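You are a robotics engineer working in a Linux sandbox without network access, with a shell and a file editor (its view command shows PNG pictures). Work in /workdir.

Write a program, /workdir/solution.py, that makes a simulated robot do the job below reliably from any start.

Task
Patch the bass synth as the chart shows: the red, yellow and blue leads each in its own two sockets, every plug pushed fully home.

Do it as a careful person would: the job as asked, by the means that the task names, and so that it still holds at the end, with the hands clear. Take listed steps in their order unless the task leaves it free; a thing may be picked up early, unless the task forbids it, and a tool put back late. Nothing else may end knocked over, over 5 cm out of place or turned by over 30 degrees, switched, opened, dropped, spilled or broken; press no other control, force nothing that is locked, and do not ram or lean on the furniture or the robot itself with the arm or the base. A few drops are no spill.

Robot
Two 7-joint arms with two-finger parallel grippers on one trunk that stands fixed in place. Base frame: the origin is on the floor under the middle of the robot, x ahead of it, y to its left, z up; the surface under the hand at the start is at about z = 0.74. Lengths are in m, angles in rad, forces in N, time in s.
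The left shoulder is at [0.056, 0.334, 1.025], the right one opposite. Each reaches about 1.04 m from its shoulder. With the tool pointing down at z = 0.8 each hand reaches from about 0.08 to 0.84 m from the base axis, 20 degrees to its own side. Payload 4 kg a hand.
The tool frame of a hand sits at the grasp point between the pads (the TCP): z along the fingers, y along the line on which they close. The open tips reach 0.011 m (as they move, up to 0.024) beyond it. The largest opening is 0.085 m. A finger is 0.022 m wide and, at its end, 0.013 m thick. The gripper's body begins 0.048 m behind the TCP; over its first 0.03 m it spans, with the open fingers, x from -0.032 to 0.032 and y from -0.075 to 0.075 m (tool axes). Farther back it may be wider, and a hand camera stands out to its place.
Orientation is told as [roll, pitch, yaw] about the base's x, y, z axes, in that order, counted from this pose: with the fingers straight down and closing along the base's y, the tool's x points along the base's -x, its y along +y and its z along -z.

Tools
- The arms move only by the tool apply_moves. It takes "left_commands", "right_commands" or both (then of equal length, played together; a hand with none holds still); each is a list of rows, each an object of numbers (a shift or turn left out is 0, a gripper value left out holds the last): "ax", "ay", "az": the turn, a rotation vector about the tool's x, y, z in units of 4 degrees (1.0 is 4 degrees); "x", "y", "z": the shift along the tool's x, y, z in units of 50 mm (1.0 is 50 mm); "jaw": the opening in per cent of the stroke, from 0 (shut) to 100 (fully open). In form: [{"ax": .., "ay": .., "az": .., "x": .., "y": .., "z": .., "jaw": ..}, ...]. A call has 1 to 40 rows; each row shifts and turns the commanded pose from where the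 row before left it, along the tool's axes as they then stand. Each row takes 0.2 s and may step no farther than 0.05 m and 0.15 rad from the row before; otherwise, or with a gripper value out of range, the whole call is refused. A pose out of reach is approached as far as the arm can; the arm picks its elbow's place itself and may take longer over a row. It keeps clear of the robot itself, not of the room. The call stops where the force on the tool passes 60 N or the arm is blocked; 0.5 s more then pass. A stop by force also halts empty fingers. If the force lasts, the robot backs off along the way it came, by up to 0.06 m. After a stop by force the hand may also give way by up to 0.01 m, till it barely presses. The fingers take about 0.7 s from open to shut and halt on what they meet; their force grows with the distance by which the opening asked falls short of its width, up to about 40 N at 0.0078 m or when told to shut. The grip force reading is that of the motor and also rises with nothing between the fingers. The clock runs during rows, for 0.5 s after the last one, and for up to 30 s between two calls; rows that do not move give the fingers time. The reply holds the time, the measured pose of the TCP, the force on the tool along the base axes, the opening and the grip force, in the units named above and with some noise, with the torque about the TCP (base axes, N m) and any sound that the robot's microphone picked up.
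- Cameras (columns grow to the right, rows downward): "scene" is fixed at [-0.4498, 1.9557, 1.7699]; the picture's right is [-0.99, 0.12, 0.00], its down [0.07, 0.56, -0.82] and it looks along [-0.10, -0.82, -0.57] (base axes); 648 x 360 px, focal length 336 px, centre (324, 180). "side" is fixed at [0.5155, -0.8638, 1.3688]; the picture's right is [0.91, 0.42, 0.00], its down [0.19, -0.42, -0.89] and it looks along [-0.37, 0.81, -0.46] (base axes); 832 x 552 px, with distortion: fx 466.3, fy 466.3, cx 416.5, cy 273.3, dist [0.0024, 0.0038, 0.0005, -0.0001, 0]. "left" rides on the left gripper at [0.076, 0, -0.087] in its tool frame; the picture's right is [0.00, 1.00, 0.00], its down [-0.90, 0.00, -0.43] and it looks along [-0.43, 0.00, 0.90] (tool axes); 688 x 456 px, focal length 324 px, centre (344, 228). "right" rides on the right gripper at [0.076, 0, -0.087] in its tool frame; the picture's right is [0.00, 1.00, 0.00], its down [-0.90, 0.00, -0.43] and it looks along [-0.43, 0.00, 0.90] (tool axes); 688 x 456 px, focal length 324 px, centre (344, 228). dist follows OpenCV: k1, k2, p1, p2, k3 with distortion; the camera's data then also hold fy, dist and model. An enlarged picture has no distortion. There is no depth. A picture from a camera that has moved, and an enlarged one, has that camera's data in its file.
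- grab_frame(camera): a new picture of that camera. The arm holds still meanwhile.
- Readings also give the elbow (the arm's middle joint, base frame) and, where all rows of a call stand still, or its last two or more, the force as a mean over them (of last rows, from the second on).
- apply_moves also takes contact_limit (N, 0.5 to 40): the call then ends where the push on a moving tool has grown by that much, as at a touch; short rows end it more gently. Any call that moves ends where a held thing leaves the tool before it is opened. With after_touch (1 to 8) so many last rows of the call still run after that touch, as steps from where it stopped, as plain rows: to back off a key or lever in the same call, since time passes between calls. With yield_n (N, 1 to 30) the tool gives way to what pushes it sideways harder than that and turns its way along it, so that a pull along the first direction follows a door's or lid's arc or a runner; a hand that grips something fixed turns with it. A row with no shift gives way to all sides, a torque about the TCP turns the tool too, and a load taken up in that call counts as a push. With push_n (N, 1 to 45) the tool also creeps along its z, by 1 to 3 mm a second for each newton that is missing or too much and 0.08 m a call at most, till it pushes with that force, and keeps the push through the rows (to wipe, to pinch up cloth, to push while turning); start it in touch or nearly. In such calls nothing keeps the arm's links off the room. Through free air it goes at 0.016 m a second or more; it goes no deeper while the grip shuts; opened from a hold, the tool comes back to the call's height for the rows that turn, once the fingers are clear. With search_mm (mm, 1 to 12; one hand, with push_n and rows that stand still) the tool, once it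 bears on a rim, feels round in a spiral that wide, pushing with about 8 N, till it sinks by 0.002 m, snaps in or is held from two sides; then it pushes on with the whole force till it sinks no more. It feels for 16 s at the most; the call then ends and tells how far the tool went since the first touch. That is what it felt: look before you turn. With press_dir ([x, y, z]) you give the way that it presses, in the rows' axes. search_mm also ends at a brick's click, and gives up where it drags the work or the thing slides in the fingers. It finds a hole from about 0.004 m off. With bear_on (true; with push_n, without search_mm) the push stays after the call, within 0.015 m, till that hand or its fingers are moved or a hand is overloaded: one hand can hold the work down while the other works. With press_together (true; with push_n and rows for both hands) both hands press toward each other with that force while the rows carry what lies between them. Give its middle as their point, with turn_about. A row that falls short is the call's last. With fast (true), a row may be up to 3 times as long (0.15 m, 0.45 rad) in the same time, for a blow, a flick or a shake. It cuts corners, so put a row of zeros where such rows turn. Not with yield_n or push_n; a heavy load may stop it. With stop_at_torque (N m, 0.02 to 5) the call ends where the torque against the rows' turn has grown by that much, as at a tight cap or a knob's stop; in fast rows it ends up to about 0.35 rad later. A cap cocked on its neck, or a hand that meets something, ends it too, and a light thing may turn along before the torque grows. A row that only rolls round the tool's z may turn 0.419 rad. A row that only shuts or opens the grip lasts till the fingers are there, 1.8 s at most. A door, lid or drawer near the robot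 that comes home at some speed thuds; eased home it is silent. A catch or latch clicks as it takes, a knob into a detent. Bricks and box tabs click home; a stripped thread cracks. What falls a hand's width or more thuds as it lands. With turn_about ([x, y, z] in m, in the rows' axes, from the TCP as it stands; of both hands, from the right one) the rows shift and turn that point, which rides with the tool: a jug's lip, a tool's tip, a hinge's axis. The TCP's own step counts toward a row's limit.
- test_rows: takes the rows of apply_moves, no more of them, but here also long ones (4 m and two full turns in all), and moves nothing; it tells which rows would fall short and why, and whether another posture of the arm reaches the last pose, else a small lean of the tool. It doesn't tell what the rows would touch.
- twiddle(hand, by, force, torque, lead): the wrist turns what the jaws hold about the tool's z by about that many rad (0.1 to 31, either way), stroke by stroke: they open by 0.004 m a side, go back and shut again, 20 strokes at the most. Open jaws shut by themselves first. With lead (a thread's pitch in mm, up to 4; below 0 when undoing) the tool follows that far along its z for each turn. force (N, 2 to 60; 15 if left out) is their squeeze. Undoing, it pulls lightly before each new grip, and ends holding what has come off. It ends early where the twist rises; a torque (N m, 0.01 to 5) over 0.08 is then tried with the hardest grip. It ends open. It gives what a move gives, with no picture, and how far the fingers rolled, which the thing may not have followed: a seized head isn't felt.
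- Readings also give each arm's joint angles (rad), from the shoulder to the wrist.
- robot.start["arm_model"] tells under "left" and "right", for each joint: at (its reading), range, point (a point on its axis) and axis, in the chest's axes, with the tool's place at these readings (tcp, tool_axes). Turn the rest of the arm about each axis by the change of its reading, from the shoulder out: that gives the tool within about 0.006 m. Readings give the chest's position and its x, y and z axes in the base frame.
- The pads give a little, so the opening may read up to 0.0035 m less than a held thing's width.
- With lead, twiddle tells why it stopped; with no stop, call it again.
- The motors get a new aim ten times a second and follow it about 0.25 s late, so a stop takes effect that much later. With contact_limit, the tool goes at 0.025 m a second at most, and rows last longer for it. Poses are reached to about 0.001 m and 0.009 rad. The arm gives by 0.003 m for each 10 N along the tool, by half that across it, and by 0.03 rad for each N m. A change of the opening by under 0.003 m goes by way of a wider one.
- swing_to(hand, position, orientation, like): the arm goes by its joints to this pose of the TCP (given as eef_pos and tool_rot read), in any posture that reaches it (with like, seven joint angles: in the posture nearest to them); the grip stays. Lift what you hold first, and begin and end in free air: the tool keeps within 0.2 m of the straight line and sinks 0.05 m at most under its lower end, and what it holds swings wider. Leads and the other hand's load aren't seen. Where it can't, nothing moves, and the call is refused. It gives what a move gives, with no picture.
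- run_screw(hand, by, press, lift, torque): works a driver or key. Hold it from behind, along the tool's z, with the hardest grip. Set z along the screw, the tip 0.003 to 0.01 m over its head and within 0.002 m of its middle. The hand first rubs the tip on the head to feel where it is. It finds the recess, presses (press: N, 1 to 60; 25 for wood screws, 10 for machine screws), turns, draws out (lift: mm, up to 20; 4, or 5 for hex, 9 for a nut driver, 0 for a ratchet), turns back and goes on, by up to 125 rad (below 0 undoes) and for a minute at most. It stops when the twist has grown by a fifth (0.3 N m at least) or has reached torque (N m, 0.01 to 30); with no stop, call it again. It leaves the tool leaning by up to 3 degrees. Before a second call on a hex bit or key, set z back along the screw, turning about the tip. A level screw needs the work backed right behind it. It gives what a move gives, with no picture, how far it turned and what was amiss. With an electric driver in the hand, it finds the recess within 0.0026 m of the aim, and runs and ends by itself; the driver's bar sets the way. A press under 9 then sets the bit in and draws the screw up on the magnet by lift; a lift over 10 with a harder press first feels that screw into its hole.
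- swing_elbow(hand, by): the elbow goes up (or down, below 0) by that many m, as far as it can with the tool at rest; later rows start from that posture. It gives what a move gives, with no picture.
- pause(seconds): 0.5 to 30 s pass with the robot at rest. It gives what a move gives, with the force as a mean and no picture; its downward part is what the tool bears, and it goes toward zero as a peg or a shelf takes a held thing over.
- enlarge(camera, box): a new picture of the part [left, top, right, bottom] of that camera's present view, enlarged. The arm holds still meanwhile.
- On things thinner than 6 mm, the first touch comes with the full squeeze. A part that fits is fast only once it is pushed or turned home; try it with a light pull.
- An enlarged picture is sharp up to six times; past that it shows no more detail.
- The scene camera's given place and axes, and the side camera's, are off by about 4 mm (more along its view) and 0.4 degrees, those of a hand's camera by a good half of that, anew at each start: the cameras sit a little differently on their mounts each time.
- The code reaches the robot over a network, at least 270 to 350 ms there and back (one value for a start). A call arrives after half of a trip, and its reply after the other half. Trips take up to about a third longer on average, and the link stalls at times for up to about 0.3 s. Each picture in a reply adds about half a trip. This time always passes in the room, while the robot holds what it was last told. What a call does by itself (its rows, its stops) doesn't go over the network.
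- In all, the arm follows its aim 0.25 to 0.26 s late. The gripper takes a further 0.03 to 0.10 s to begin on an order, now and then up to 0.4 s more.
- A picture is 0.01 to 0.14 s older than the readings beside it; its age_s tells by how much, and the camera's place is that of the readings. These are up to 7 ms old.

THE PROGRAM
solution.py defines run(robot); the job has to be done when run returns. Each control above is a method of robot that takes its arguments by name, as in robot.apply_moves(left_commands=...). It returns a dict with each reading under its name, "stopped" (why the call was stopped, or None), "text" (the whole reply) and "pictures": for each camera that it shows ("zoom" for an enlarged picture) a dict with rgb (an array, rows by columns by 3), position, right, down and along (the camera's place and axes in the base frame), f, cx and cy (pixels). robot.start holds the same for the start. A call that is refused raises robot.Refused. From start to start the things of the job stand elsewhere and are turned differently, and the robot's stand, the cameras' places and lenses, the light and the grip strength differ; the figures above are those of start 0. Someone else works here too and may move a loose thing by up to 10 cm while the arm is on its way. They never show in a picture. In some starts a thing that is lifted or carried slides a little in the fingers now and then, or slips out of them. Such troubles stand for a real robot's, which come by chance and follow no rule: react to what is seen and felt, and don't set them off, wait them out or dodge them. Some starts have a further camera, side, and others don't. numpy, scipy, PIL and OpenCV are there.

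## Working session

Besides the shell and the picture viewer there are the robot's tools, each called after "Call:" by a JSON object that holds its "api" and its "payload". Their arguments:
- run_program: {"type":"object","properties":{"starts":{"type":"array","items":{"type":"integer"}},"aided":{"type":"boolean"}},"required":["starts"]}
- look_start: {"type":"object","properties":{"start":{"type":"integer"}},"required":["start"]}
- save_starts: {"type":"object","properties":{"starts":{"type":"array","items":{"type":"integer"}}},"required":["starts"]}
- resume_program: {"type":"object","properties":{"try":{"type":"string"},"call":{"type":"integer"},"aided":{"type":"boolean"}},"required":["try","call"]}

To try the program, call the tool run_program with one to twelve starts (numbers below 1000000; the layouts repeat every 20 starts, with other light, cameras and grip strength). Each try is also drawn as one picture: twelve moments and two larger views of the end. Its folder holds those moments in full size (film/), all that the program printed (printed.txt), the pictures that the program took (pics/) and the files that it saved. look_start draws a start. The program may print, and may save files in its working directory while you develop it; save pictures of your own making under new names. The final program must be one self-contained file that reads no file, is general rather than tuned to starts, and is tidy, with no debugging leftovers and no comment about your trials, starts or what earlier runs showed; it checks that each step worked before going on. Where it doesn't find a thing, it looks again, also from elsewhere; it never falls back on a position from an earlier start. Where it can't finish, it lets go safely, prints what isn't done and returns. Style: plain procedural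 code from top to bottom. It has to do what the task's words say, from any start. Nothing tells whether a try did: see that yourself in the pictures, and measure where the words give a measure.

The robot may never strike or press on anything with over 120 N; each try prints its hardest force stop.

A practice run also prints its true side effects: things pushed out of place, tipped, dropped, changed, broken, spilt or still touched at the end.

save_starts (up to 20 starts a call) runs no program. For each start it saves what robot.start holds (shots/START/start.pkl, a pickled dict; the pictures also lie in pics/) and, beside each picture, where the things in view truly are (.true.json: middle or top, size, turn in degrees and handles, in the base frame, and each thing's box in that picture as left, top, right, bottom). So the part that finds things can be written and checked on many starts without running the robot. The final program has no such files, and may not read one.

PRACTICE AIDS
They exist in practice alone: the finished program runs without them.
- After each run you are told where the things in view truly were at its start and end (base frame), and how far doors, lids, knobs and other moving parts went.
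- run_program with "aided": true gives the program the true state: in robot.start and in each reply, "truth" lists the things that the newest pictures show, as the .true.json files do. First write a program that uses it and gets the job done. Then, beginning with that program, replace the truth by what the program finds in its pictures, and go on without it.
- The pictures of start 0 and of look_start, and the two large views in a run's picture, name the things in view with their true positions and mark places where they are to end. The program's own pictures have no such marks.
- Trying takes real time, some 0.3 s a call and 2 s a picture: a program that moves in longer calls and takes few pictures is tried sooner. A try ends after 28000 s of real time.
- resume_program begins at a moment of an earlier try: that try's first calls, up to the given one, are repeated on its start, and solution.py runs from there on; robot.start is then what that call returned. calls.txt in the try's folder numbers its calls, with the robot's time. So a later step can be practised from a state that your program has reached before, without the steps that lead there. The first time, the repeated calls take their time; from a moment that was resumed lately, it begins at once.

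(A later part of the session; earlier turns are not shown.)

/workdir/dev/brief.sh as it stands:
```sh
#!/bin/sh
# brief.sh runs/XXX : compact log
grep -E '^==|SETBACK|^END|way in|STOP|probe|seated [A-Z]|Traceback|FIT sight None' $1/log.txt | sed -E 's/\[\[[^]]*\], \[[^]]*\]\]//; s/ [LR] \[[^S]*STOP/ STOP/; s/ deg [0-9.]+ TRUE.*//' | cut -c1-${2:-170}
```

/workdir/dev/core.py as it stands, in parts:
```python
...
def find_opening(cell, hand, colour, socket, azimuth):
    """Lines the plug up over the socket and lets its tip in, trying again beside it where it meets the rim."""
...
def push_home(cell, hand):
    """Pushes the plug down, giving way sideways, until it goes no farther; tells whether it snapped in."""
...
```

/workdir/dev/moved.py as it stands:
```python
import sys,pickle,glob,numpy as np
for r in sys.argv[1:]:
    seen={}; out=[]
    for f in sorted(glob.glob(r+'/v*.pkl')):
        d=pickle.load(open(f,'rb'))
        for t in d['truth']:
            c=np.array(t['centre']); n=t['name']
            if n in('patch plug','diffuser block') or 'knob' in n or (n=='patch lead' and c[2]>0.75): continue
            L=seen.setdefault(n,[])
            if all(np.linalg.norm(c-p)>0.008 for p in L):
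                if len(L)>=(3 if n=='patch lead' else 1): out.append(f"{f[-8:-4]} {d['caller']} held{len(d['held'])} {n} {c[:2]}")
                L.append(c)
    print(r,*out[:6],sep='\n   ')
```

Call:
{"api": "run_program", "payload": {"starts": [1,8,9,10,11,12,13,14,15,16,17,18], "aided": true}}

```text
start 1: the program ran to its end; ended at 605 s after 339 calls; force stops 0; side effects: none; picture: runs/016_start1/film.png
truly, at the start (base frame, m): patch lead middle [0.278, -0.031, 0.743]; patch plug middle [0.289, -0.206, 0.747], turned 3.0 degrees; patch lead middle [0.33, 0.001, 0.743]; patch plug middle [0.332, 0.177, 0.747], turned -1.0 degrees; patch plug middle [0.329, -0.175, 0.747], turned -1.0 degrees; patch lead middle [0.41, -0.031, 0.743]; patch plug middle [0.418, 0.145, 0.747], turned -3.0 degrees; patch plug middle [0.402, -0.207, 0.747], turned -3.0 degrees; diffuser block middle [0.506, -0.375, 0.78], turned -93.0 degrees; diffuser block middle [0.434, -0.377, 0.78], turned -92.0 degrees; diffuser block middle [0.578, -0.38, 0.78], turned -94.0 degrees; diffuser block middle [0.362, -0.376, 0.78], turned -92.0 degrees; bass synth decay knob middle [0.519, 0.106, 0.805], turned to 120.0 degrees (shut 0.0, open 300.0); diffuser block middle [0.29, -0.377, 0.78], turned -86.0 degrees; bass synth tone knob middle [0.529, 0.167, 0.805], turned to 200.0 degrees (shut 0.0, open 300.0); diffuser block middle [0.506, -0.457, 0.755], turned -91.0 degrees
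truly, at the end (base frame, m): patch lead middle [0.512, 0.015, 0.904]; patch plug middle [0.545, 0.033, 0.807], turned 103.0 degrees; patch plug middle [0.499, 0.04, 0.807], turned -22.0 degrees; patch lead middle [0.508, -0.033, 0.905]; patch plug middle [0.493, -0.001, 0.807], turned 88.0 degrees; patch plug middle [0.526, -0.089, 0.807], turned 77.0 degrees; patch lead middle [0.544, -0.036, 0.907]; patch plug middle [0.584, -0.015, 0.807], turned 103.0 degrees; patch plug middle [0.487, -0.041, 0.807], turned 64.0 degrees; diffuser block middle [0.434, -0.377, 0.78], turned -92.0 degrees; diffuser block middle [0.362, -0.376, 0.78], turned -92.0 degrees; diffuser block middle [0.506, -0.375, 0.78], turned -93.0 degrees; diffuser block middle [0.29, -0.377, 0.78], turned -86.0 degrees; diffuser block middle [0.434, -0.46, 0.755], turned -93.0 degrees; diffuser block middle [0.362, -0.456, 0.755], turned -90.0 degrees; diffuser block middle [0.578, -0.38, 0.78], turned -94.0 degrees
truly, parts that move: bass synth decay knob turns from 0 (shut) to 300 (open) degrees: 120 at the start, 120 to 120 on the way, 120 at the end; bass synth tone knob turns from 0 (shut) to 300 (open) degrees: 200 at the start, 200 to 200 on the way, 200 at the end; bass synth tune knob turns from 0 (shut) to 300 (open) degrees: 150 at the start, 150 to 150 on the way, 150 at the end; bass synth rate knob turns from 0 (shut) to 300 (open) degrees: 90 at the start, 90 to 90 on the way, 90 at the end
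All three leads are patched.

start 8: the program ran to its end; ended at 593 s after 334 calls; force stops 0; side effects: none; picture: runs/016_start8/film.png
truly, at the start (base frame, m): patch lead middle [0.294, 0.021, 0.743]; patch plug middle [0.282, 0.196, 0.747], turned 4.0 degrees; patch plug middle [0.306, -0.155, 0.747], turned 4.0 degrees; patch lead middle [0.359, -0.036, 0.743]; patch plug middle [0.353, 0.14, 0.747], turned 2.0 degrees; patch plug middle [0.365, -0.211, 0.747], turned 2.0 degrees; patch lead middle [0.427, 0.021, 0.743]; patch plug middle [0.426, 0.197, 0.747], turned 0.0 degrees; patch plug middle [0.427, -0.155, 0.747], turned 0.0 degrees; bass synth tone knob middle [0.49, 0.129, 0.805], turned to 200.0 degrees (shut 0.0, open 300.0); bass synth decay knob middle [0.493, 0.067, 0.805], turned to 120.0 degrees (shut 0.0, open 300.0); bass synth tune knob middle [0.552, 0.132, 0.805], turned to 150.0 degrees (shut 0.0, open 300.0); diffuser block middle [0.506, -0.375, 0.78], turned -93.0 degrees; diffuser block middle [0.434, -0.377, 0.78], turned -92.0 degrees; bass synth rate knob middle [0.555, 0.07, 0.805], turned to 90.0 degrees (shut 0.0, open 300.0); diffuser block middle [0.578, -0.38, 0.78], turned -94.0 degrees
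truly, at the end (base frame, m): patch lead middle [0.503, -0.022, 0.904]; patch plug middle [0.534, 0.001, 0.807], turned 104.0 degrees; patch plug middle [0.488, -0.002, 0.807], turned -11.0 degrees; patch lead middle [0.523, -0.092, 0.905]; patch plug middle [0.49, -0.042, 0.807], turned 106.0 degrees; patch plug middle [0.54, -0.122, 0.807], turned 56.0 degrees; patch lead middle [0.534, -0.045, 0.906]; patch plug middle [0.582, -0.037, 0.807], turned 108.0 degrees; patch plug middle [0.492, -0.084, 0.807], turned 60.0 degrees; diffuser block middle [0.434, -0.377, 0.78], turned -92.0 degrees; diffuser block middle [0.362, -0.376, 0.78], turned -92.0 degrees; diffuser block middle [0.506, -0.375, 0.78], turned -93.0 degrees; diffuser block middle [0.29, -0.377, 0.78], turned -86.0 degrees; diffuser block middle [0.434, -0.46, 0.755], turned -93.0 degrees; diffuser block middle [0.578, -0.38, 0.78], turned -94.0 degrees; diffuser block middle [0.362, -0.456, 0.755], turned -90.0 degrees
truly, parts that move: bass synth tone knob turns from 0 (shut) to 300 (open) degrees: 200 at the start, 200 to 200 on the way, 200 at the end; bass synth decay knob turns from 0 (shut) to 300 (open) degrees: 120 at the start, 120 to 120 on the way, 120 at the end; bass synth tune knob turns from 0 (shut) to 300 (open) degrees: 150 at the start, 150 to 150 on the way, 150 at the end; bass synth rate knob turns from 0 (shut) to 300 (open) degrees: 90 at the start, 90 to 90 on the way, 90 at the end
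All three leads are patched.

start 9: the program ran to its end; ended at 608 s after 329 calls; force stops 0; side effects: none; picture: runs/016_start9/film.png
truly, at the start (base frame, m): patch lead middle [0.371, 0.039, 0.743]; patch plug middle [0.384, 0.215, 0.747], turned -4.0 degrees; patch plug middle [0.357, -0.136, 0.747], turned -4.0 degrees; patch lead middle [0.398, -0.063, 0.743]; patch plug middle [0.418, 0.112, 0.747], turned -7.0 degrees; patch plug middle [0.378, -0.238, 0.747], turned -7.0 degrees; patch lead middle [0.492, 0.078, 0.743]; patch plug middle [0.532, 0.25, 0.747], turned -13.0 degrees; patch plug middle [0.453, -0.093, 0.747], turned -13.0 degrees; diffuser block middle [0.484, -0.427, 0.78], turned -92.0 degrees; diffuser block middle [0.556, -0.425, 0.78], turned -93.0 degrees; bass synth tone knob middle [0.593, 0.128, 0.805], turned to 200.0 degrees (shut 0.0, open 300.0); diffuser block middle [0.412, -0.426, 0.78], turned -92.0 degrees; bass synth decay knob middle [0.582, 0.067, 0.805], turned to 120.0 degrees (shut 0.0, open 300.0); bass synth middle [0.609, -0.006, 0.769], turned -101.0 degrees; diffuser block middle [0.628, -0.43, 0.78], turned -94.0 degrees
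truly, at the end (base frame, m): patch lead middle [0.582, -0.012, 0.909]; patch plug middle [0.606, -0.007, 0.807], turned 88.0 degrees; patch plug middle [0.561, 0.002, 0.807], turned -5.0 degrees; patch lead middle [0.574, -0.085, 0.908]; patch plug middle [0.553, -0.039, 0.807], turned 87.0 degrees; patch plug middle [0.583, -0.128, 0.807], turned 77.0 degrees; patch lead middle [0.592, -0.085, 0.904]; patch plug middle [0.643, -0.056, 0.807], turned 108.0 degrees; patch plug middle [0.545, -0.079, 0.807], turned 61.0 degrees; diffuser block middle [0.412, -0.426, 0.78], turned -92.0 degrees; diffuser block middle [0.484, -0.427, 0.78], turned -92.0 degrees; diffuser block middle [0.34, -0.427, 0.78], turned -86.0 degrees; diffuser block middle [0.556, -0.425, 0.78], turned -93.0 degrees; demo tin middle [0.445, 0.44, 0.748], turned -90.0 degrees; harmonica box middle [0.36, 0.44, 0.751], turned -93.0 degrees; diffuser block middle [0.412, -0.505, 0.755], turned -90.0 degrees
truly, parts that move: bass synth tone knob turns from 0 (shut) to 300 (open) degrees: 200 at the start, 200 to 200 on the way, 200 at the end; bass synth decay knob turns from 0 (shut) to 300 (open) degrees: 120 at the start, 120 to 120 on the way, 120 at the end; bass synth rate knob turns from 0 (shut) to 300 (open) degrees: 90 at the start, 90 to 90 on the way, 90 at the end; bass synth tune knob turns from 0 (shut) to 300 (open) degrees: 150 at the start, 150 to 150 on the way, 150 at the end
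All three leads are patched.

start 10: the program ran to its end; ended at 588 s after 315 calls; force stops 0; side effects: none; picture: runs/016_start10/film.png
truly, at the start (base frame, m): patch lead middle [0.388, 0.09, 0.743]; patch plug middle [0.417, 0.263, 0.747], turned -9.0 degrees; patch plug middle [0.359, -0.084, 0.747], turned -9.0 degrees; patch lead middle [0.451, -0.01, 0.743]; patch plug middle [0.462, 0.166, 0.747], turned -4.0 degrees; patch plug middle [0.44, -0.185, 0.747], turned -4.0 degrees; patch lead middle [0.487, 0.003, 0.743]; patch plug middle [0.5, 0.179, 0.747], turned -4.0 degrees; patch plug middle [0.474, -0.172, 0.747], turned -4.0 degrees; bass synth tone knob middle [0.591, 0.164, 0.805], turned to 200.0 degrees (shut 0.0, open 300.0); bass synth decay knob middle [0.599, 0.102, 0.805], turned to 120.0 degrees (shut 0.0, open 300.0); bass synth tune knob middle [0.653, 0.172, 0.805], turned to 150.0 degrees (shut 0.0, open 300.0); bass synth rate knob middle [0.661, 0.11, 0.805], turned to 90.0 degrees (shut 0.0, open 300.0); diffuser block middle [0.462, -0.376, 0.78], turned -92.0 degrees; diffuser block middle [0.39, -0.377, 0.78], turned -86.0 degrees; diffuser block middle [0.534, -0.377, 0.78], turned -92.0 degrees
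truly, at the end (base frame, m): patch lead middle [0.623, 0.02, 0.907]; patch plug middle [0.645, 0.039, 0.807], turned 106.0 degrees; patch plug middle [0.599, 0.033, 0.807], turned -11.0 degrees; patch lead middle [0.639, -0.052, 0.906]; patch plug middle [0.604, -0.007, 0.807], turned 96.0 degrees; patch plug middle [0.661, -0.083, 0.807], turned 74.0 degrees; patch lead middle [0.652, -0.016, 0.908]; patch plug middle [0.696, 0.005, 0.807], turned 90.0 degrees; patch plug middle [0.61, -0.048, 0.807], turned 76.0 degrees; diffuser block middle [0.39, -0.377, 0.78], turned -86.0 degrees; diffuser block middle [0.462, -0.376, 0.78], turned -92.0 degrees; diffuser block middle [0.534, -0.377, 0.78], turned -92.0 degrees; diffuser block middle [0.39, -0.458, 0.755], turned -91.0 degrees; diffuser block middle [0.462, -0.456, 0.755], turned -90.0 degrees; harmonica box middle [0.41, 0.49, 0.751], turned -93.0 degrees; diffuser block middle [0.606, -0.375, 0.78], turned -93.0 degrees
truly, parts that move: bass synth tone knob turns from 0 (shut) to 300 (open) degrees: 200 at the start, 200 to 200 on the way, 200 at the end; bass synth decay knob turns from 0 (shut) to 300 (open) degrees: 120 at the start, 120 to 120 on the way, 120 at the end; bass synth tune knob turns from 0 (shut) to 300 (open) degrees: 150 at the start, 150 to 150 on the way, 150 at the end; bass synth rate knob turns from 0 (shut) to 300 (open) degrees: 90 at the start, 90 to 90 on the way, 90 at the end
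All three leads are patched.

start 11: the program ran to its end; ended at 550 s after 314 calls; force stops 0; side effects: none; picture: runs/016_start11/film.png
truly, at the start (base frame, m): patch lead middle [0.302, 0.051, 0.743]; patch plug middle [0.322, 0.226, 0.747], turned -7.0 degrees; patch plug middle [0.282, -0.124, 0.747], turned -7.0 degrees; patch lead middle [0.365, -0.039, 0.743]; patch plug middle [0.358, 0.137, 0.747], turned 2.0 degrees; patch plug middle [0.371, -0.215, 0.747], turned 2.0 degrees; patch lead middle [0.42, -0.025, 0.743]; patch plug middle [0.401, 0.15, 0.747], turned 6.0 degrees; patch plug middle [0.438, -0.2, 0.747], turned 6.0 degrees; bass synth tone knob middle [0.541, 0.115, 0.805], turned to 200.0 degrees (shut 0.0, open 300.0); bass synth tune knob middle [0.603, 0.108, 0.805], turned to 150.0 degrees (shut 0.0, open 300.0); bass synth decay knob middle [0.534, 0.054, 0.805], turned to 120.0 degrees (shut 0.0, open 300.0); bass synth rate knob middle [0.596, 0.047, 0.805], turned to 90.0 degrees (shut 0.0, open 300.0); bass synth middle [0.566, -0.016, 0.769], turned -97.0 degrees; diffuser block middle [0.506, -0.375, 0.78], turned -93.0 degrees; diffuser block middle [0.434, -0.377, 0.78], turned -92.0 degrees
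truly, at the end (base frame, m): patch lead middle [0.539, -0.024, 0.909]; patch plug middle [0.563, -0.018, 0.807], turned 91.0 degrees; patch plug middle [0.517, -0.013, 0.807], turned 4.0 degrees; patch lead middle [0.537, -0.106, 0.907]; patch plug middle [0.512, -0.053, 0.807], turned 103.0 degrees; patch plug middle [0.548, -0.14, 0.807], turned 65.0 degrees; patch lead middle [0.554, -0.097, 0.905]; patch plug middle [0.604, -0.064, 0.807], turned 107.0 degrees; patch plug middle [0.508, -0.094, 0.807], turned 64.0 degrees; diffuser block middle [0.434, -0.377, 0.78], turned -92.0 degrees; diffuser block middle [0.362, -0.376, 0.78], turned -92.0 degrees; diffuser block middle [0.506, -0.375, 0.78], turned -93.0 degrees; diffuser block middle [0.29, -0.377, 0.78], turned -86.0 degrees; diffuser block middle [0.434, -0.46, 0.755], turned -93.0 degrees; diffuser block middle [0.578, -0.38, 0.78], turned -94.0 degrees; diffuser block middle [0.362, -0.456, 0.755], turned -90.0 degrees
truly, parts that move: bass synth tone knob turns from 0 (shut) to 300 (open) degrees: 200 at the start, 200 to 200 on the way, 200 at the end; bass synth tune knob turns from 0 (shut) to 300 (open) degrees: 150 at the start, 150 to 150 on the way, 150 at the end; bass synth decay knob turns from 0 (shut) to 300 (open) degrees: 120 at the start, 120 to 120 on the way, 120 at the end; bass synth rate knob turns from 0 (shut) to 300 (open) degrees: 90 at the start, 90 to 90 on the way, 90 at the end
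All three leads are patched.

start 12: the program ran to its end; ended at 4901 s after 2015 calls; force stops 1, the hardest at 62 N; side effects: block blue tipped; picture: runs/016_start12/film.png
truly, at the start (base frame, m): patch lead middle [0.262, 0.062, 0.743]; patch plug middle [0.259, 0.238, 0.747], turned 1.0 degrees; patch plug middle [0.264, -0.114, 0.747], turned 1.0 degrees; patch lead middle [0.369, 0.13, 0.743]; patch plug middle [0.369, 0.306, 0.747], turned 0.0 degrees; patch plug middle [0.37, -0.046, 0.747], turned 0.0 degrees; patch lead middle [0.399, 0.008, 0.743]; patch plug middle [0.406, 0.184, 0.747], turned -2.0 degrees; patch plug middle [0.393, -0.168, 0.747], turned -2.0 degrees; bass synth tone knob middle [0.499, 0.148, 0.805], turned to 200.0 degrees (shut 0.0, open 300.0); bass synth tune knob middle [0.56, 0.144, 0.805], turned to 150.0 degrees (shut 0.0, open 300.0); bass synth decay knob middle [0.495, 0.086, 0.805], turned to 120.0 degrees (shut 0.0, open 300.0); bass synth rate knob middle [0.557, 0.082, 0.805], turned to 90.0 degrees (shut 0.0, open 300.0); diffuser block middle [0.434, -0.327, 0.78], turned -92.0 degrees; diffuser block middle [0.362, -0.326, 0.78], turned -92.0 degrees; bass synth middle [0.531, 0.018, 0.769], turned -93.0 degrees
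truly, at the end (base frame, m): patch lead middle [0.454, -0.307, 0.885]; patch plug middle [0.435, -0.243, 0.82], turned 105.0 degrees; patch plug middle [0.472, -0.268, 0.818], turned 149.0 degrees; patch lead middle [0.479, -0.294, 0.924]; patch plug middle [0.441, -0.283, 0.825], turned 106.0 degrees; patch plug middle [0.498, -0.357, 0.831], turned 84.0 degrees; patch lead middle [0.443, 0.113, 0.75]; patch plug middle [0.349, 0.148, 0.747], turned 176.0 degrees; patch plug middle [0.476, 0.23, 0.747], turned -137.0 degrees; diffuser block middle [0.403, -0.336, 0.78], turned -81.0 degrees; diffuser block middle [0.362, -0.326, 0.78], turned -91.0 degrees; diffuser block middle [0.496, -0.43, 0.78], turned -81.0 degrees; diffuser block middle [0.43, -0.417, 0.755], turned -106.0 degrees; diffuser block middle [0.29, -0.327, 0.78], turned -86.0 degrees; diffuser block middle [0.362, -0.406, 0.755], turned -90.0 degrees; bass synth middle [0.483, -0.236, 0.782], turned -81.0 degrees
truly, parts that move: bass synth tone knob turns from 0 (shut) to 300 (open) degrees: 200 at the start, 200 to 200 on the way, 200 at the end; bass synth tune knob turns from 0 (shut) to 300 (open) degrees: 150 at the start, 150 to 150 on the way, 150 at the end; bass synth decay knob turns from 0 (shut) to 300 (open) degrees: 120 at the start, 120 to 120 on the way, 120 at the end; bass synth rate knob turns from 0 (shut) to 300 (open) degrees: 90 at the start, 90 to 90 on the way, 90 at the end
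asured one
blue lead: stopped in row 2 (left hand): the arm was blocked (arm near the other arm); the commanded pose is now the measured one
blue lead: stopped in row 2 (left hand): the arm was blocked (arm near the other arm); the commanded pose is now the measured one
blue lead: stopped in row 2 (left hand): the arm was blocked (arm near the other arm); the commanded pose is now the measured one
yellow lead: there is no plug in WOBBLE
yellow lead: there is no plug in CUTOFF
yellow lead: the yellow plug could not be taken
yellow lead: no yellow plug can be reached
yellow lead: the yellow plug could not be taken
yellow lead: no yellow plug can be reached
yellow lead: the yellow plug could not be taken
yellow lead: no yellow plug can be reached
yellow lead: the yellow plug could not be taken
red lead: no red plug can be reached
red lead: no red plug can be reached
red lead: no red plug can be reached
red lead: no red plug can be reached
red lead: no red plug can be reached
red lead: no red plug can be reached
red lead: no red plug can be reached
red lead: no red plug can be reached
red lead: no red plug can be reached
blue lead: stopped in row 4 (left hand): the force on the tool passed its limit at 62 N (the readings are from after the stop) (hand on the other arm); the commanded pose is now the measured one
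blue lead: a pose was not reached
blue lead: it found no way there; nothing moved
blue lead: it found no way there; nothing moved
blue lead: it found no way there; nothing moved
blue lead: it found no way there; nothing moved
blue lead: it found no way there; nothing moved
blue lead: it found no way there; nothing moved
blue lead: it found no way there; nothing moved
yellow lead: the yellow plug could not be taken
yellow lead: no yellow plug can be reached
yellow lead: the yellow plug could not be taken
yellow lead: no yellow plug can be reached
yellow lead: the yellow plug could not be taken
yellow lead: no yellow plug can be reached
yellow lead: the yellow plug could not be taken
yellow lead: no yellow plug can be reached
yellow lead: the yellow plug could not be taken
red lead: no red plug can be reached
red lead: no red plug can be reached
red lead: no red plug can be reached
red lead: no red plug can be reached
red lead: no red plug can be reached
red lead: no red plug can be reached
red lead: no red plug can be reached
red lead: no red plug can be reached
red lead: no red plug can be reached
Not done: the red lead, the yellow lead, the blue lead

start 13: the program ran to its end; ended at 587 s after 330 calls; force stops 0; side effects: none; picture: runs/016_start13/film.png
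truly, at the start (base frame, m): patch lead middle [0.276, 0.015, 0.743]; patch plug middle [0.285, 0.191, 0.747], turned -3.0 degrees; patch plug middle [0.268, -0.161, 0.747], turned -3.0 degrees; patch lead middle [0.352, 0.021, 0.743]; patch plug middle [0.348, 0.197, 0.747], turned 1.0 degrees; patch plug middle [0.355, -0.155, 0.747], turned 1.0 degrees; patch lead middle [0.413, 0.088, 0.743]; patch plug middle [0.415, 0.264, 0.747], turned -1.0 degrees; patch plug middle [0.41, -0.088, 0.747], turned -1.0 degrees; bass synth tone knob middle [0.534, 0.077, 0.805], turned to 200.0 degrees (shut 0.0, open 300.0); bass synth tune knob middle [0.595, 0.071, 0.805], turned to 150.0 degrees (shut 0.0, open 300.0); bass synth decay knob middle [0.528, 0.015, 0.805], turned to 120.0 degrees (shut 0.0, open 300.0); bass synth rate knob middle [0.59, 0.009, 0.805], turned to 90.0 degrees (shut 0.0, open 300.0); bass synth middle [0.562, -0.054, 0.769], turned -95.0 degrees; strap lock box middle [0.485, 0.44, 0.749], turned -86.0 degrees; demo tin middle [0.395, 0.44, 0.748], turned -90.0 degrees
truly, at the end (base frame, m): patch lead middle [0.534, -0.064, 0.909]; patch plug middle [0.558, -0.056, 0.807], turned 95.0 degrees; patch plug middle [0.512, -0.052, 0.807], turned -1.0 degrees; patch lead middle [0.537, -0.13, 0.906]; patch plug middle [0.509, -0.093, 0.807], turned 94.0 degrees; patch plug middle [0.547, -0.179, 0.807], turned 75.0 degrees; patch lead middle [0.548, -0.134, 0.905]; patch plug middle [0.6, -0.101, 0.807], turned 104.0 degrees; patch plug middle [0.505, -0.134, 0.807], turned 63.0 degrees; diffuser block middle [0.434, -0.427, 0.78], turned -92.0 degrees; diffuser block middle [0.362, -0.426, 0.78], turned -92.0 degrees; diffuser block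 middle [0.506, -0.425, 0.78], turned -93.0 degrees; diffuser block middle [0.29, -0.427, 0.78], turned -86.0 degrees; demo tin middle [0.395, 0.44, 0.748], turned -90.0 degrees; strap lock box middle [0.485, 0.44, 0.749], turned -86.0 degrees; diffuser block middle [0.578, -0.43, 0.78], turned -94.0 degrees
truly, parts that move: bass synth tone knob turns from 0 (shut) to 300 (open) degrees: 200 at the start, 200 to 200 on the way, 200 at the end; bass synth tune knob turns from 0 (shut) to 300 (open) degrees: 150 at the start, 150 to 150 on the way, 150 at the end; bass synth decay knob turns from 0 (shut) to 300 (open) degrees: 120 at the start, 120 to 120 on the way, 120 at the end; bass synth rate knob turns from 0 (shut) to 300 (open) degrees: 90 at the start, 90 to 90 on the way, 90 at the end
All three leads are patched.

start 14: the program ran to its end; ended at 549 s after 315 calls; force stops 0; side effects: none; picture: runs/016_start14/film.png
truly, at the start (base frame, m): patch lead middle [0.362, 0.083, 0.744]; patch plug middle [0.374, 0.259, 0.747], turned -4.0 degrees; patch plug middle [0.341, -0.091, 0.747], turned 24.0 degrees; patch lead middle [0.359, -0.014, 0.744]; patch plug middle [0.38, 0.16, 0.747], turned -1.0 degrees; patch plug middle [0.338, -0.189, 0.747], turned 172.0 degrees; patch lead middle [0.461, -0.036, 0.743]; patch plug middle [0.491, 0.138, 0.747], turned -10.0 degrees; patch plug middle [0.43, -0.209, 0.747], turned -10.0 degrees; bass synth tone knob middle [0.58, 0.127, 0.805], turned to 200.0 degrees (shut 0.0, open 300.0); bass synth decay knob middle [0.584, 0.065, 0.805], turned to 120.0 degrees (shut 0.0, open 300.0); bass synth tune knob middle [0.642, 0.131, 0.805], turned to 150.0 degrees (shut 0.0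, open 300.0); diffuser block middle [0.412, -0.376, 0.78], turned -92.0 degrees; diffuser block middle [0.34, -0.377, 0.78], turned -86.0 degrees; diffuser block middle [0.484, -0.377, 0.78], turned -92.0 degrees; bass synth rate knob middle [0.645, 0.069, 0.805], turned to 90.0 degrees (shut 0.0, open 300.0)
truly, at the end (base frame, m): patch lead middle [0.598, -0.02, 0.907]; patch plug middle [0.624, 0.0, 0.807], turned 111.0 degrees; patch plug middle [0.578, -0.003, 0.807], turned -40.0 degrees; patch lead middle [0.615, -0.079, 0.908]; patch plug middle [0.581, -0.044, 0.807], turned 91.0 degrees; patch plug middle [0.631, -0.123, 0.807], turned 84.0 degrees; patch lead middle [0.631, -0.07, 0.906]; patch plug middle [0.673, -0.038, 0.807], turned 95.0 degrees; patch plug middle [0.583, -0.085, 0.807], turned 71.0 degrees; diffuser block middle [0.412, -0.376, 0.78], turned -92.0 degrees; diffuser block middle [0.484, -0.377, 0.78], turned -92.0 degrees; diffuser block middle [0.34, -0.377, 0.78], turned -86.0 degrees; diffuser block middle [0.556, -0.375, 0.78], turned -93.0 degrees; diffuser block middle [0.412, -0.455, 0.755], turned -90.0 degrees; diffuser block middle [0.484, -0.46, 0.755], turned -93.0 degrees; diffuser block middle [0.34, -0.457, 0.755], turned -91.0 degrees
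truly, parts that move: bass synth tone knob turns from 0 (shut) to 300 (open) degrees: 200 at the start, 200 to 200 on the way, 200 at the end; bass synth decay knob turns from 0 (shut) to 300 (open) degrees: 120 at the start, 120 to 120 on the way, 120 at the end; bass synth tune knob turns from 0 (shut) to 300 (open) degrees: 150 at the start, 150 to 150 on the way, 150 at the end; bass synth rate knob turns from 0 (shut) to 300 (open) degrees: 90 at the start, 90 to 90 on the way, 90 at the end
All three leads are patched.

start 15: the program ran to its end; ended at 600 s after 339 calls; force stops 0; side effects: none; picture: runs/016_start15/film.png
truly, at the start (base frame, m): patch lead middle [0.278, -0.023, 0.743]; patch plug middle [0.277, 0.153, 0.747], turned 0.0 degrees; patch plug middle [0.279, -0.199, 0.747], turned 0.0 degrees; patch lead middle [0.329, -0.04, 0.743]; patch plug middle [0.336, 0.135, 0.747], turned -3.0 degrees; patch plug middle [0.321, -0.216, 0.747], turned -3.0 degrees; patch lead middle [0.376, -0.031, 0.743]; patch plug middle [0.382, 0.145, 0.747], turned -2.0 degrees; patch plug middle [0.369, -0.207, 0.747], turned -2.0 degrees; bass synth tone knob middle [0.499, 0.092, 0.805], turned to 200.0 degrees (shut 0.0, open 300.0); bass synth tune knob middle [0.56, 0.085, 0.805], turned to 150.0 degrees (shut 0.0, open 300.0); bass synth decay knob middle [0.492, 0.03, 0.805], turned to 120.0 degrees (shut 0.0, open 300.0); bass synth rate knob middle [0.554, 0.023, 0.805], turned to 90.0 degrees (shut 0.0, open 300.0); bass synth middle [0.525, -0.04, 0.769], turned -96.0 degrees; diffuser block middle [0.434, -0.377, 0.78], turned -92.0 degrees; diffuser block middle [0.362, -0.376, 0.78], turned -92.0 degrees
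truly, at the end (base frame, m): patch lead middle [0.494, -0.056, 0.907]; patch plug middle [0.522, -0.041, 0.807], turned 101.0 degrees; patch plug middle [0.476, -0.037, 0.807], turned -22.0 degrees; patch lead middle [0.497, -0.131, 0.906]; patch plug middle [0.472, -0.077, 0.807], turned 108.0 degrees; patch plug middle [0.509, -0.164, 0.807], turned 54.0 degrees; patch lead middle [0.507, -0.078, 0.899]; patch plug middle [0.563, -0.087, 0.807], turned 105.0 degrees; patch plug middle [0.467, -0.118, 0.807], turned 62.0 degrees; diffuser block middle [0.434, -0.377, 0.78], turned -92.0 degrees; diffuser block middle [0.362, -0.376, 0.78], turned -92.0 degrees; diffuser block middle [0.506, -0.375, 0.78], turned -93.0 degrees; diffuser block middle [0.29, -0.377, 0.78], turned -86.0 degrees; diffuser block middle [0.434, -0.46, 0.755], turned -93.0 degrees; diffuser block middle [0.362, -0.456, 0.755], turned -90.0 degrees; diffuser block middle [0.578, -0.38, 0.78], turned -94.0 degrees
truly, parts that move: bass synth tone knob turns from 0 (shut) to 300 (open) degrees: 200 at the start, 200 to 200 on the way, 200 at the end; bass synth tune knob turns from 0 (shut) to 300 (open) degrees: 150 at the start, 150 to 150 on the way, 150 at the end; bass synth decay knob turns from 0 (shut) to 300 (open) degrees: 120 at the start, 120 to 120 on the way, 120 at the end; bass synth rate knob turns from 0 (shut) to 300 (open) degrees: 90 at the start, 90 to 90 on the way, 90 at the end
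All three leads are patched.

start 16: the program ran to its end; ended at 617 s after 334 calls; force stops 0; side effects: none; picture: runs/016_start16/film.png
truly, at the start (base frame, m): patch lead middle [0.343, 0.035, 0.743]; patch plug middle [0.329, 0.21, 0.747], turned 4.0 degrees; patch plug middle [0.356, -0.141, 0.747], turned 4.0 degrees; patch lead middle [0.416, 0.007, 0.743]; patch plug middle [0.413, 0.183, 0.747], turned 1.0 degrees; patch plug middle [0.419, -0.169, 0.747], turned 1.0 degrees; patch lead middle [0.488, 0.112, 0.743]; patch plug middle [0.485, 0.288, 0.747], turned 1.0 degrees; patch plug middle [0.491, -0.064, 0.747], turned 1.0 degrees; bass synth tone knob middle [0.56, 0.207, 0.805], turned to 200.0 degrees (shut 0.0, open 300.0); bass synth decay knob middle [0.565, 0.146, 0.805], turned to 120.0 degrees (shut 0.0, open 300.0); bass synth tune knob middle [0.621, 0.213, 0.805], turned to 150.0 degrees (shut 0.0, open 300.0); bass synth rate knob middle [0.627, 0.151, 0.805], turned to 90.0 degrees (shut 0.0, open 300.0); bass synth middle [0.61, 0.083, 0.769], turned -85.0 degrees; diffuser block middle [0.412, -0.326, 0.78], turned -92.0 degrees; diffuser block middle [0.484, -0.327, 0.78], turned -92.0 degrees
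truly, at the end (base frame, m): patch lead middle [0.579, 0.056, 0.904]; patch plug middle [0.607, 0.081, 0.807], turned 116.0 degrees; patch plug middle [0.562, 0.077, 0.807], turned -7.0 degrees; patch lead middle [0.597, -0.013, 0.905]; patch plug middle [0.565, 0.036, 0.807], turned 108.0 degrees; patch plug middle [0.618, -0.042, 0.807], turned 62.0 degrees; patch lead middle [0.613, 0.016, 0.909]; patch plug middle [0.657, 0.044, 0.807], turned 104.0 degrees; patch plug middle [0.568, -0.005, 0.807], turned 63.0 degrees; diffuser block middle [0.412, -0.326, 0.78], turned -92.0 degrees; diffuser block middle [0.484, -0.327, 0.78], turned -92.0 degrees; diffuser block middle [0.34, -0.327, 0.78], turned -86.0 degrees; diffuser block middle [0.412, -0.406, 0.755], turned -90.0 degrees; diffuser block middle [0.556, -0.325, 0.78], turned -93.0 degrees; diffuser block middle [0.484, -0.41, 0.755], turned -93.0 degrees; diffuser block middle [0.34, -0.408, 0.755], turned -91.0 degrees
truly, parts that move: bass synth tone knob turns from 0 (shut) to 300 (open) degrees: 200 at the start, 200 to 200 on the way, 200 at the end; bass synth decay knob turns from 0 (shut) to 300 (open) degrees: 120 at the start, 120 to 120 on the way, 120 at the end; bass synth tune knob turns from 0 (shut) to 300 (open) degrees: 150 at the start, 150 to 150 on the way, 150 at the end; bass synth rate knob turns from 0 (shut) to 300 (open) degrees: 90 at the start, 90 to 90 on the way, 90 at the end
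All three leads are patched.

start 17: the program ran to its end; ended at 813 s after 458 calls; force stops 0; side effects: none; picture: runs/016_start17/film.png
truly, at the start (base frame, m): patch lead middle [0.289, -0.097, 0.743]; patch plug middle [0.319, 0.077, 0.747], turned -10.0 degrees; patch plug middle [0.26, -0.27, 0.747], turned -10.0 degrees; patch lead middle [0.352, -0.089, 0.743]; patch plug middle [0.364, 0.087, 0.747], turned -4.0 degrees; patch plug middle [0.339, -0.265, 0.747], turned -4.0 degrees; patch lead middle [0.401, -0.08, 0.743]; patch plug middle [0.41, 0.096, 0.747], turned -3.0 degrees; patch plug middle [0.392, -0.256, 0.747], turned -3.0 degrees; bass synth tone knob middle [0.494, 0.011, 0.805], turned to 200.0 degrees (shut 0.0, open 300.0); bass synth decay knob middle [0.494, -0.051, 0.805], turned to 120.0 degrees (shut 0.0, open 300.0); diffuser block middle [0.506, -0.475, 0.78], turned -93.0 degrees; bass synth tune knob middle [0.556, 0.011, 0.805], turned to 150.0 degrees (shut 0.0, open 300.0); diffuser block middle [0.434, -0.477, 0.78], turned -92.0 degrees; bass synth rate knob middle [0.556, -0.051, 0.805], turned to 90.0 degrees (shut 0.0, open 300.0); diffuser block middle [0.578, -0.48, 0.78], turned -94.0 degrees
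truly, at the end (base frame, m): patch lead middle [0.515, -0.126, 0.91]; patch plug middle [0.484, -0.118, 0.807], turned 158.0 degrees; patch plug middle [0.53, -0.119, 0.807], turned 45.0 degrees; patch lead middle [0.526, -0.189, 0.901]; patch plug middle [0.484, -0.159, 0.807], turned 160.0 degrees; patch plug middle [0.53, -0.242, 0.807], turned 87.0 degrees; patch lead middle [0.528, -0.216, 0.85]; patch plug middle [0.576, -0.16, 0.807], turned 82.0 degrees; patch plug middle [0.484, -0.201, 0.807], turned -88.0 degrees; diffuser block middle [0.434, -0.477, 0.78], turned -92.0 degrees; diffuser block middle [0.362, -0.476, 0.78], turned -92.0 degrees; demo tin middle [0.395, 0.39, 0.748], turned -90.0 degrees; diffuser block middle [0.506, -0.475, 0.78], turned -93.0 degrees; strap lock box middle [0.485, 0.39, 0.749], turned -86.0 degrees; harmonica box middle [0.31, 0.39, 0.751], turned -93.0 degrees; diffuser block middle [0.29, -0.477, 0.78], turned -86.0 degrees
truly, parts that move: bass synth tone knob turns from 0 (shut) to 300 (open) degrees: 200 at the start, 200 to 200 on the way, 200 at the end; bass synth decay knob turns from 0 (shut) to 300 (open) degrees: 120 at the start, 120 to 120 on the way, 120 at the end; bass synth tune knob turns from 0 (shut) to 300 (open) degrees: 150 at the start, 150 to 150 on the way, 150 at the end; bass synth rate knob turns from 0 (shut) to 300 (open) degrees: 90 at the start, 90 to 90 on the way, 90 at the end
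blue lead: the blue plug has slid in the fingers
blue lead: a pose was not reached
blue lead: it found no way there; nothing moved
blue lead: it found no way there; nothing moved
blue lead: a pose was not reached
All three leads are patched.

start 18: the program ran to its end; ended at 575 s after 316 calls; force stops 0; side effects: none; picture: runs/016_start18/film.png
truly, at the start (base frame, m): patch lead middle [0.332, 0.079, 0.743]; patch plug middle [0.353, 0.253, 0.747], turned -7.0 degrees; patch plug middle [0.31, -0.096, 0.747], turned -7.0 degrees; patch lead middle [0.404, 0.026, 0.743]; patch plug middle [0.416, 0.202, 0.747], turned -4.0 degrees; patch plug middle [0.392, -0.15, 0.747], turned -4.0 degrees; patch lead middle [0.446, 0.018, 0.743]; patch plug middle [0.46, 0.194, 0.747], turned -5.0 degrees; patch plug middle [0.432, -0.157, 0.747], turned -5.0 degrees; bass synth decay knob middle [0.583, 0.143, 0.805], turned to 120.0 degrees (shut 0.0, open 300.0); bass synth tone knob middle [0.597, 0.204, 0.805], turned to 200.0 degrees (shut 0.0, open 300.0); diffuser block middle [0.412, -0.326, 0.78], turned -92.0 degrees; diffuser block middle [0.484, -0.327, 0.78], turned -92.0 degrees; bass synth rate knob middle [0.644, 0.13, 0.805], turned to 90.0 degrees (shut 0.0, open 300.0); diffuser block middle [0.34, -0.327, 0.78], turned -86.0 degrees; bass synth tune knob middle [0.657, 0.19, 0.805], turned to 150.0 degrees (shut 0.0, open 300.0)
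truly, at the end (base frame, m): patch lead middle [0.572, 0.053, 0.905]; patch plug middle [0.604, 0.069, 0.807], turned 105.0 degrees; patch plug middle [0.559, 0.079, 0.807], turned -20.0 degrees; patch lead middle [0.567, 0.01, 0.902]; patch plug middle [0.55, 0.039, 0.807], turned 78.0 degrees; patch plug middle [0.577, -0.051, 0.807], turned 72.0 degrees; patch lead middle [0.59, 0.02, 0.906]; patch plug middle [0.64, 0.019, 0.807], turned 94.0 degrees; patch plug middle [0.541, -0.001, 0.807], turned 75.0 degrees; diffuser block middle [0.412, -0.326, 0.78], turned -92.0 degrees; diffuser block middle [0.484, -0.327, 0.78], turned -92.0 degrees; diffuser block middle [0.34, -0.327, 0.78], turned -86.0 degrees; diffuser block middle [0.412, -0.406, 0.755], turned -90.0 degrees; diffuser block middle [0.484, -0.41, 0.755], turned -93.0 degrees; diffuser block middle [0.556, -0.325, 0.78], turned -93.0 degrees; diffuser block middle [0.556, -0.407, 0.755], turned -91.0 degrees
truly, parts that move: bass synth decay knob turns from 0 (shut) to 300 (open) degrees: 120 at the start, 120 to 120 on the way, 120 at the end; bass synth tone knob turns from 0 (shut) to 300 (open) degrees: 200 at the start, 200 to 200 on the way, 200 at the end; bass synth rate knob turns from 0 (shut) to 300 (open) degrees: 90 at the start, 90 to 90 on the way, 90 at the end; bass synth tune knob turns from 0 (shut) to 300 (open) degrees: 150 at the start, 150 to 150 on the way, 150 at the end
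All three leads are patched.
```

```bash
cd /workdir; cat > dev/sum.sh <<'EOF'
#!/bin/sh
for r in runs/$1_start*; do echo $r $(stat -c %y $r/v001.pkl $r/log.txt | cut -c12-19) $(grep -c '^== step' $r/log.txt) steps, probes $(grep 'probe depth' $r/log.txt | awk '{printf "%.0f ", $3}'); sh dev/brief.sh $r 150 | grep -E 'SETBACK|STOP|None' | grep -v -E 'close_on<take STOP|push_home.* STOP|find_opening.* STOP' | uniq -c | head -${2:-8}; done
EOF
sh dev/sum.sh 016; python dev/moved.py runs/016* | grep -v '^runs'
```

```text
runs/016_start1 10:07:59 10:27:18 14 steps, probes 12 13 13 12 12 13
runs/016_start10 10:08:00 10:26:52 12 steps, probes 12 13 13 2 12 13 12
runs/016_start11 10:08:51 10:26:25 12 steps, probes 12 12 13 13 13 12
runs/016_start12 10:08:55 12:18:47 71 steps, probes 11 14 12
      2 SETBACK blue a pose was not reached
     18 SETBACK blue it found no way there; nothing moved
      1  FIT sight None
      3 SETBACK red the sockets are not where they were
      1 ~702.7 #388 shift<put_down<recover STOP stopped in row 10 (right hand): the force on the tool changed by as much as was asked; the commanded pose now 
      1 SETBACK red there is no plug in FILTER
      5 SETBACK red no red plug can be reached
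      2  FIT sight None
runs/016_start13 10:07:09 10:25:55 12 steps, probes 13 13 12 13 12 12
runs/016_start14 10:08:02 10:26:08 12 steps, probes 13 14 12 12 12 11
runs/016_start15 10:08:54 10:28:20 14 steps, probes 12 13 12 12 11 13
runs/016_start16 10:08:02 10:27:36 14 steps, probes 12 13 12 13 13 12
runs/016_start17 10:07:20 10:34:42 21 steps, probes 12 12 13 13 13 12 14
      1 SETBACK blue the blue plug has slid in the fingers
      1 SETBACK blue a pose was not reached
      2 SETBACK blue it found no way there; nothing moved
      1 SETBACK blue a pose was not reached
      1 ~748.3 #422 shift<let_go<finish_plug STOP stopped in row 7 (right hand): the force on the tool changed by as much as was asked; the commanded pose now
runs/016_start18 10:08:55 10:27:13 12 steps, probes 12 12 13 12 13 12
runs/016_start8 10:07:08 10:26:25 14 steps, probes 11 12 12 13 12 12
      1  FIT sight None
runs/016_start9 10:07:11 10:26:48 14 steps, probes 11 13 13 13 12 12
   v036 easiest_plug held0 patch lead [ 0.375 -0.031]
   v073 look_at_socket held1 bass synth [0.539 0.028]
   v078 look_at_socket held1 bass synth [0.545 0.036]
   v079 <genexpr> held0 patch lead [ 0.387 -0.112]
   v079 <genexpr> held0 bass synth [ 0.485 -0.236]
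   v205 close_on held1 patch chart [0.788 0.157]
   v030 sight_plug held1 patch lead [ 0.454 -0.028]
```

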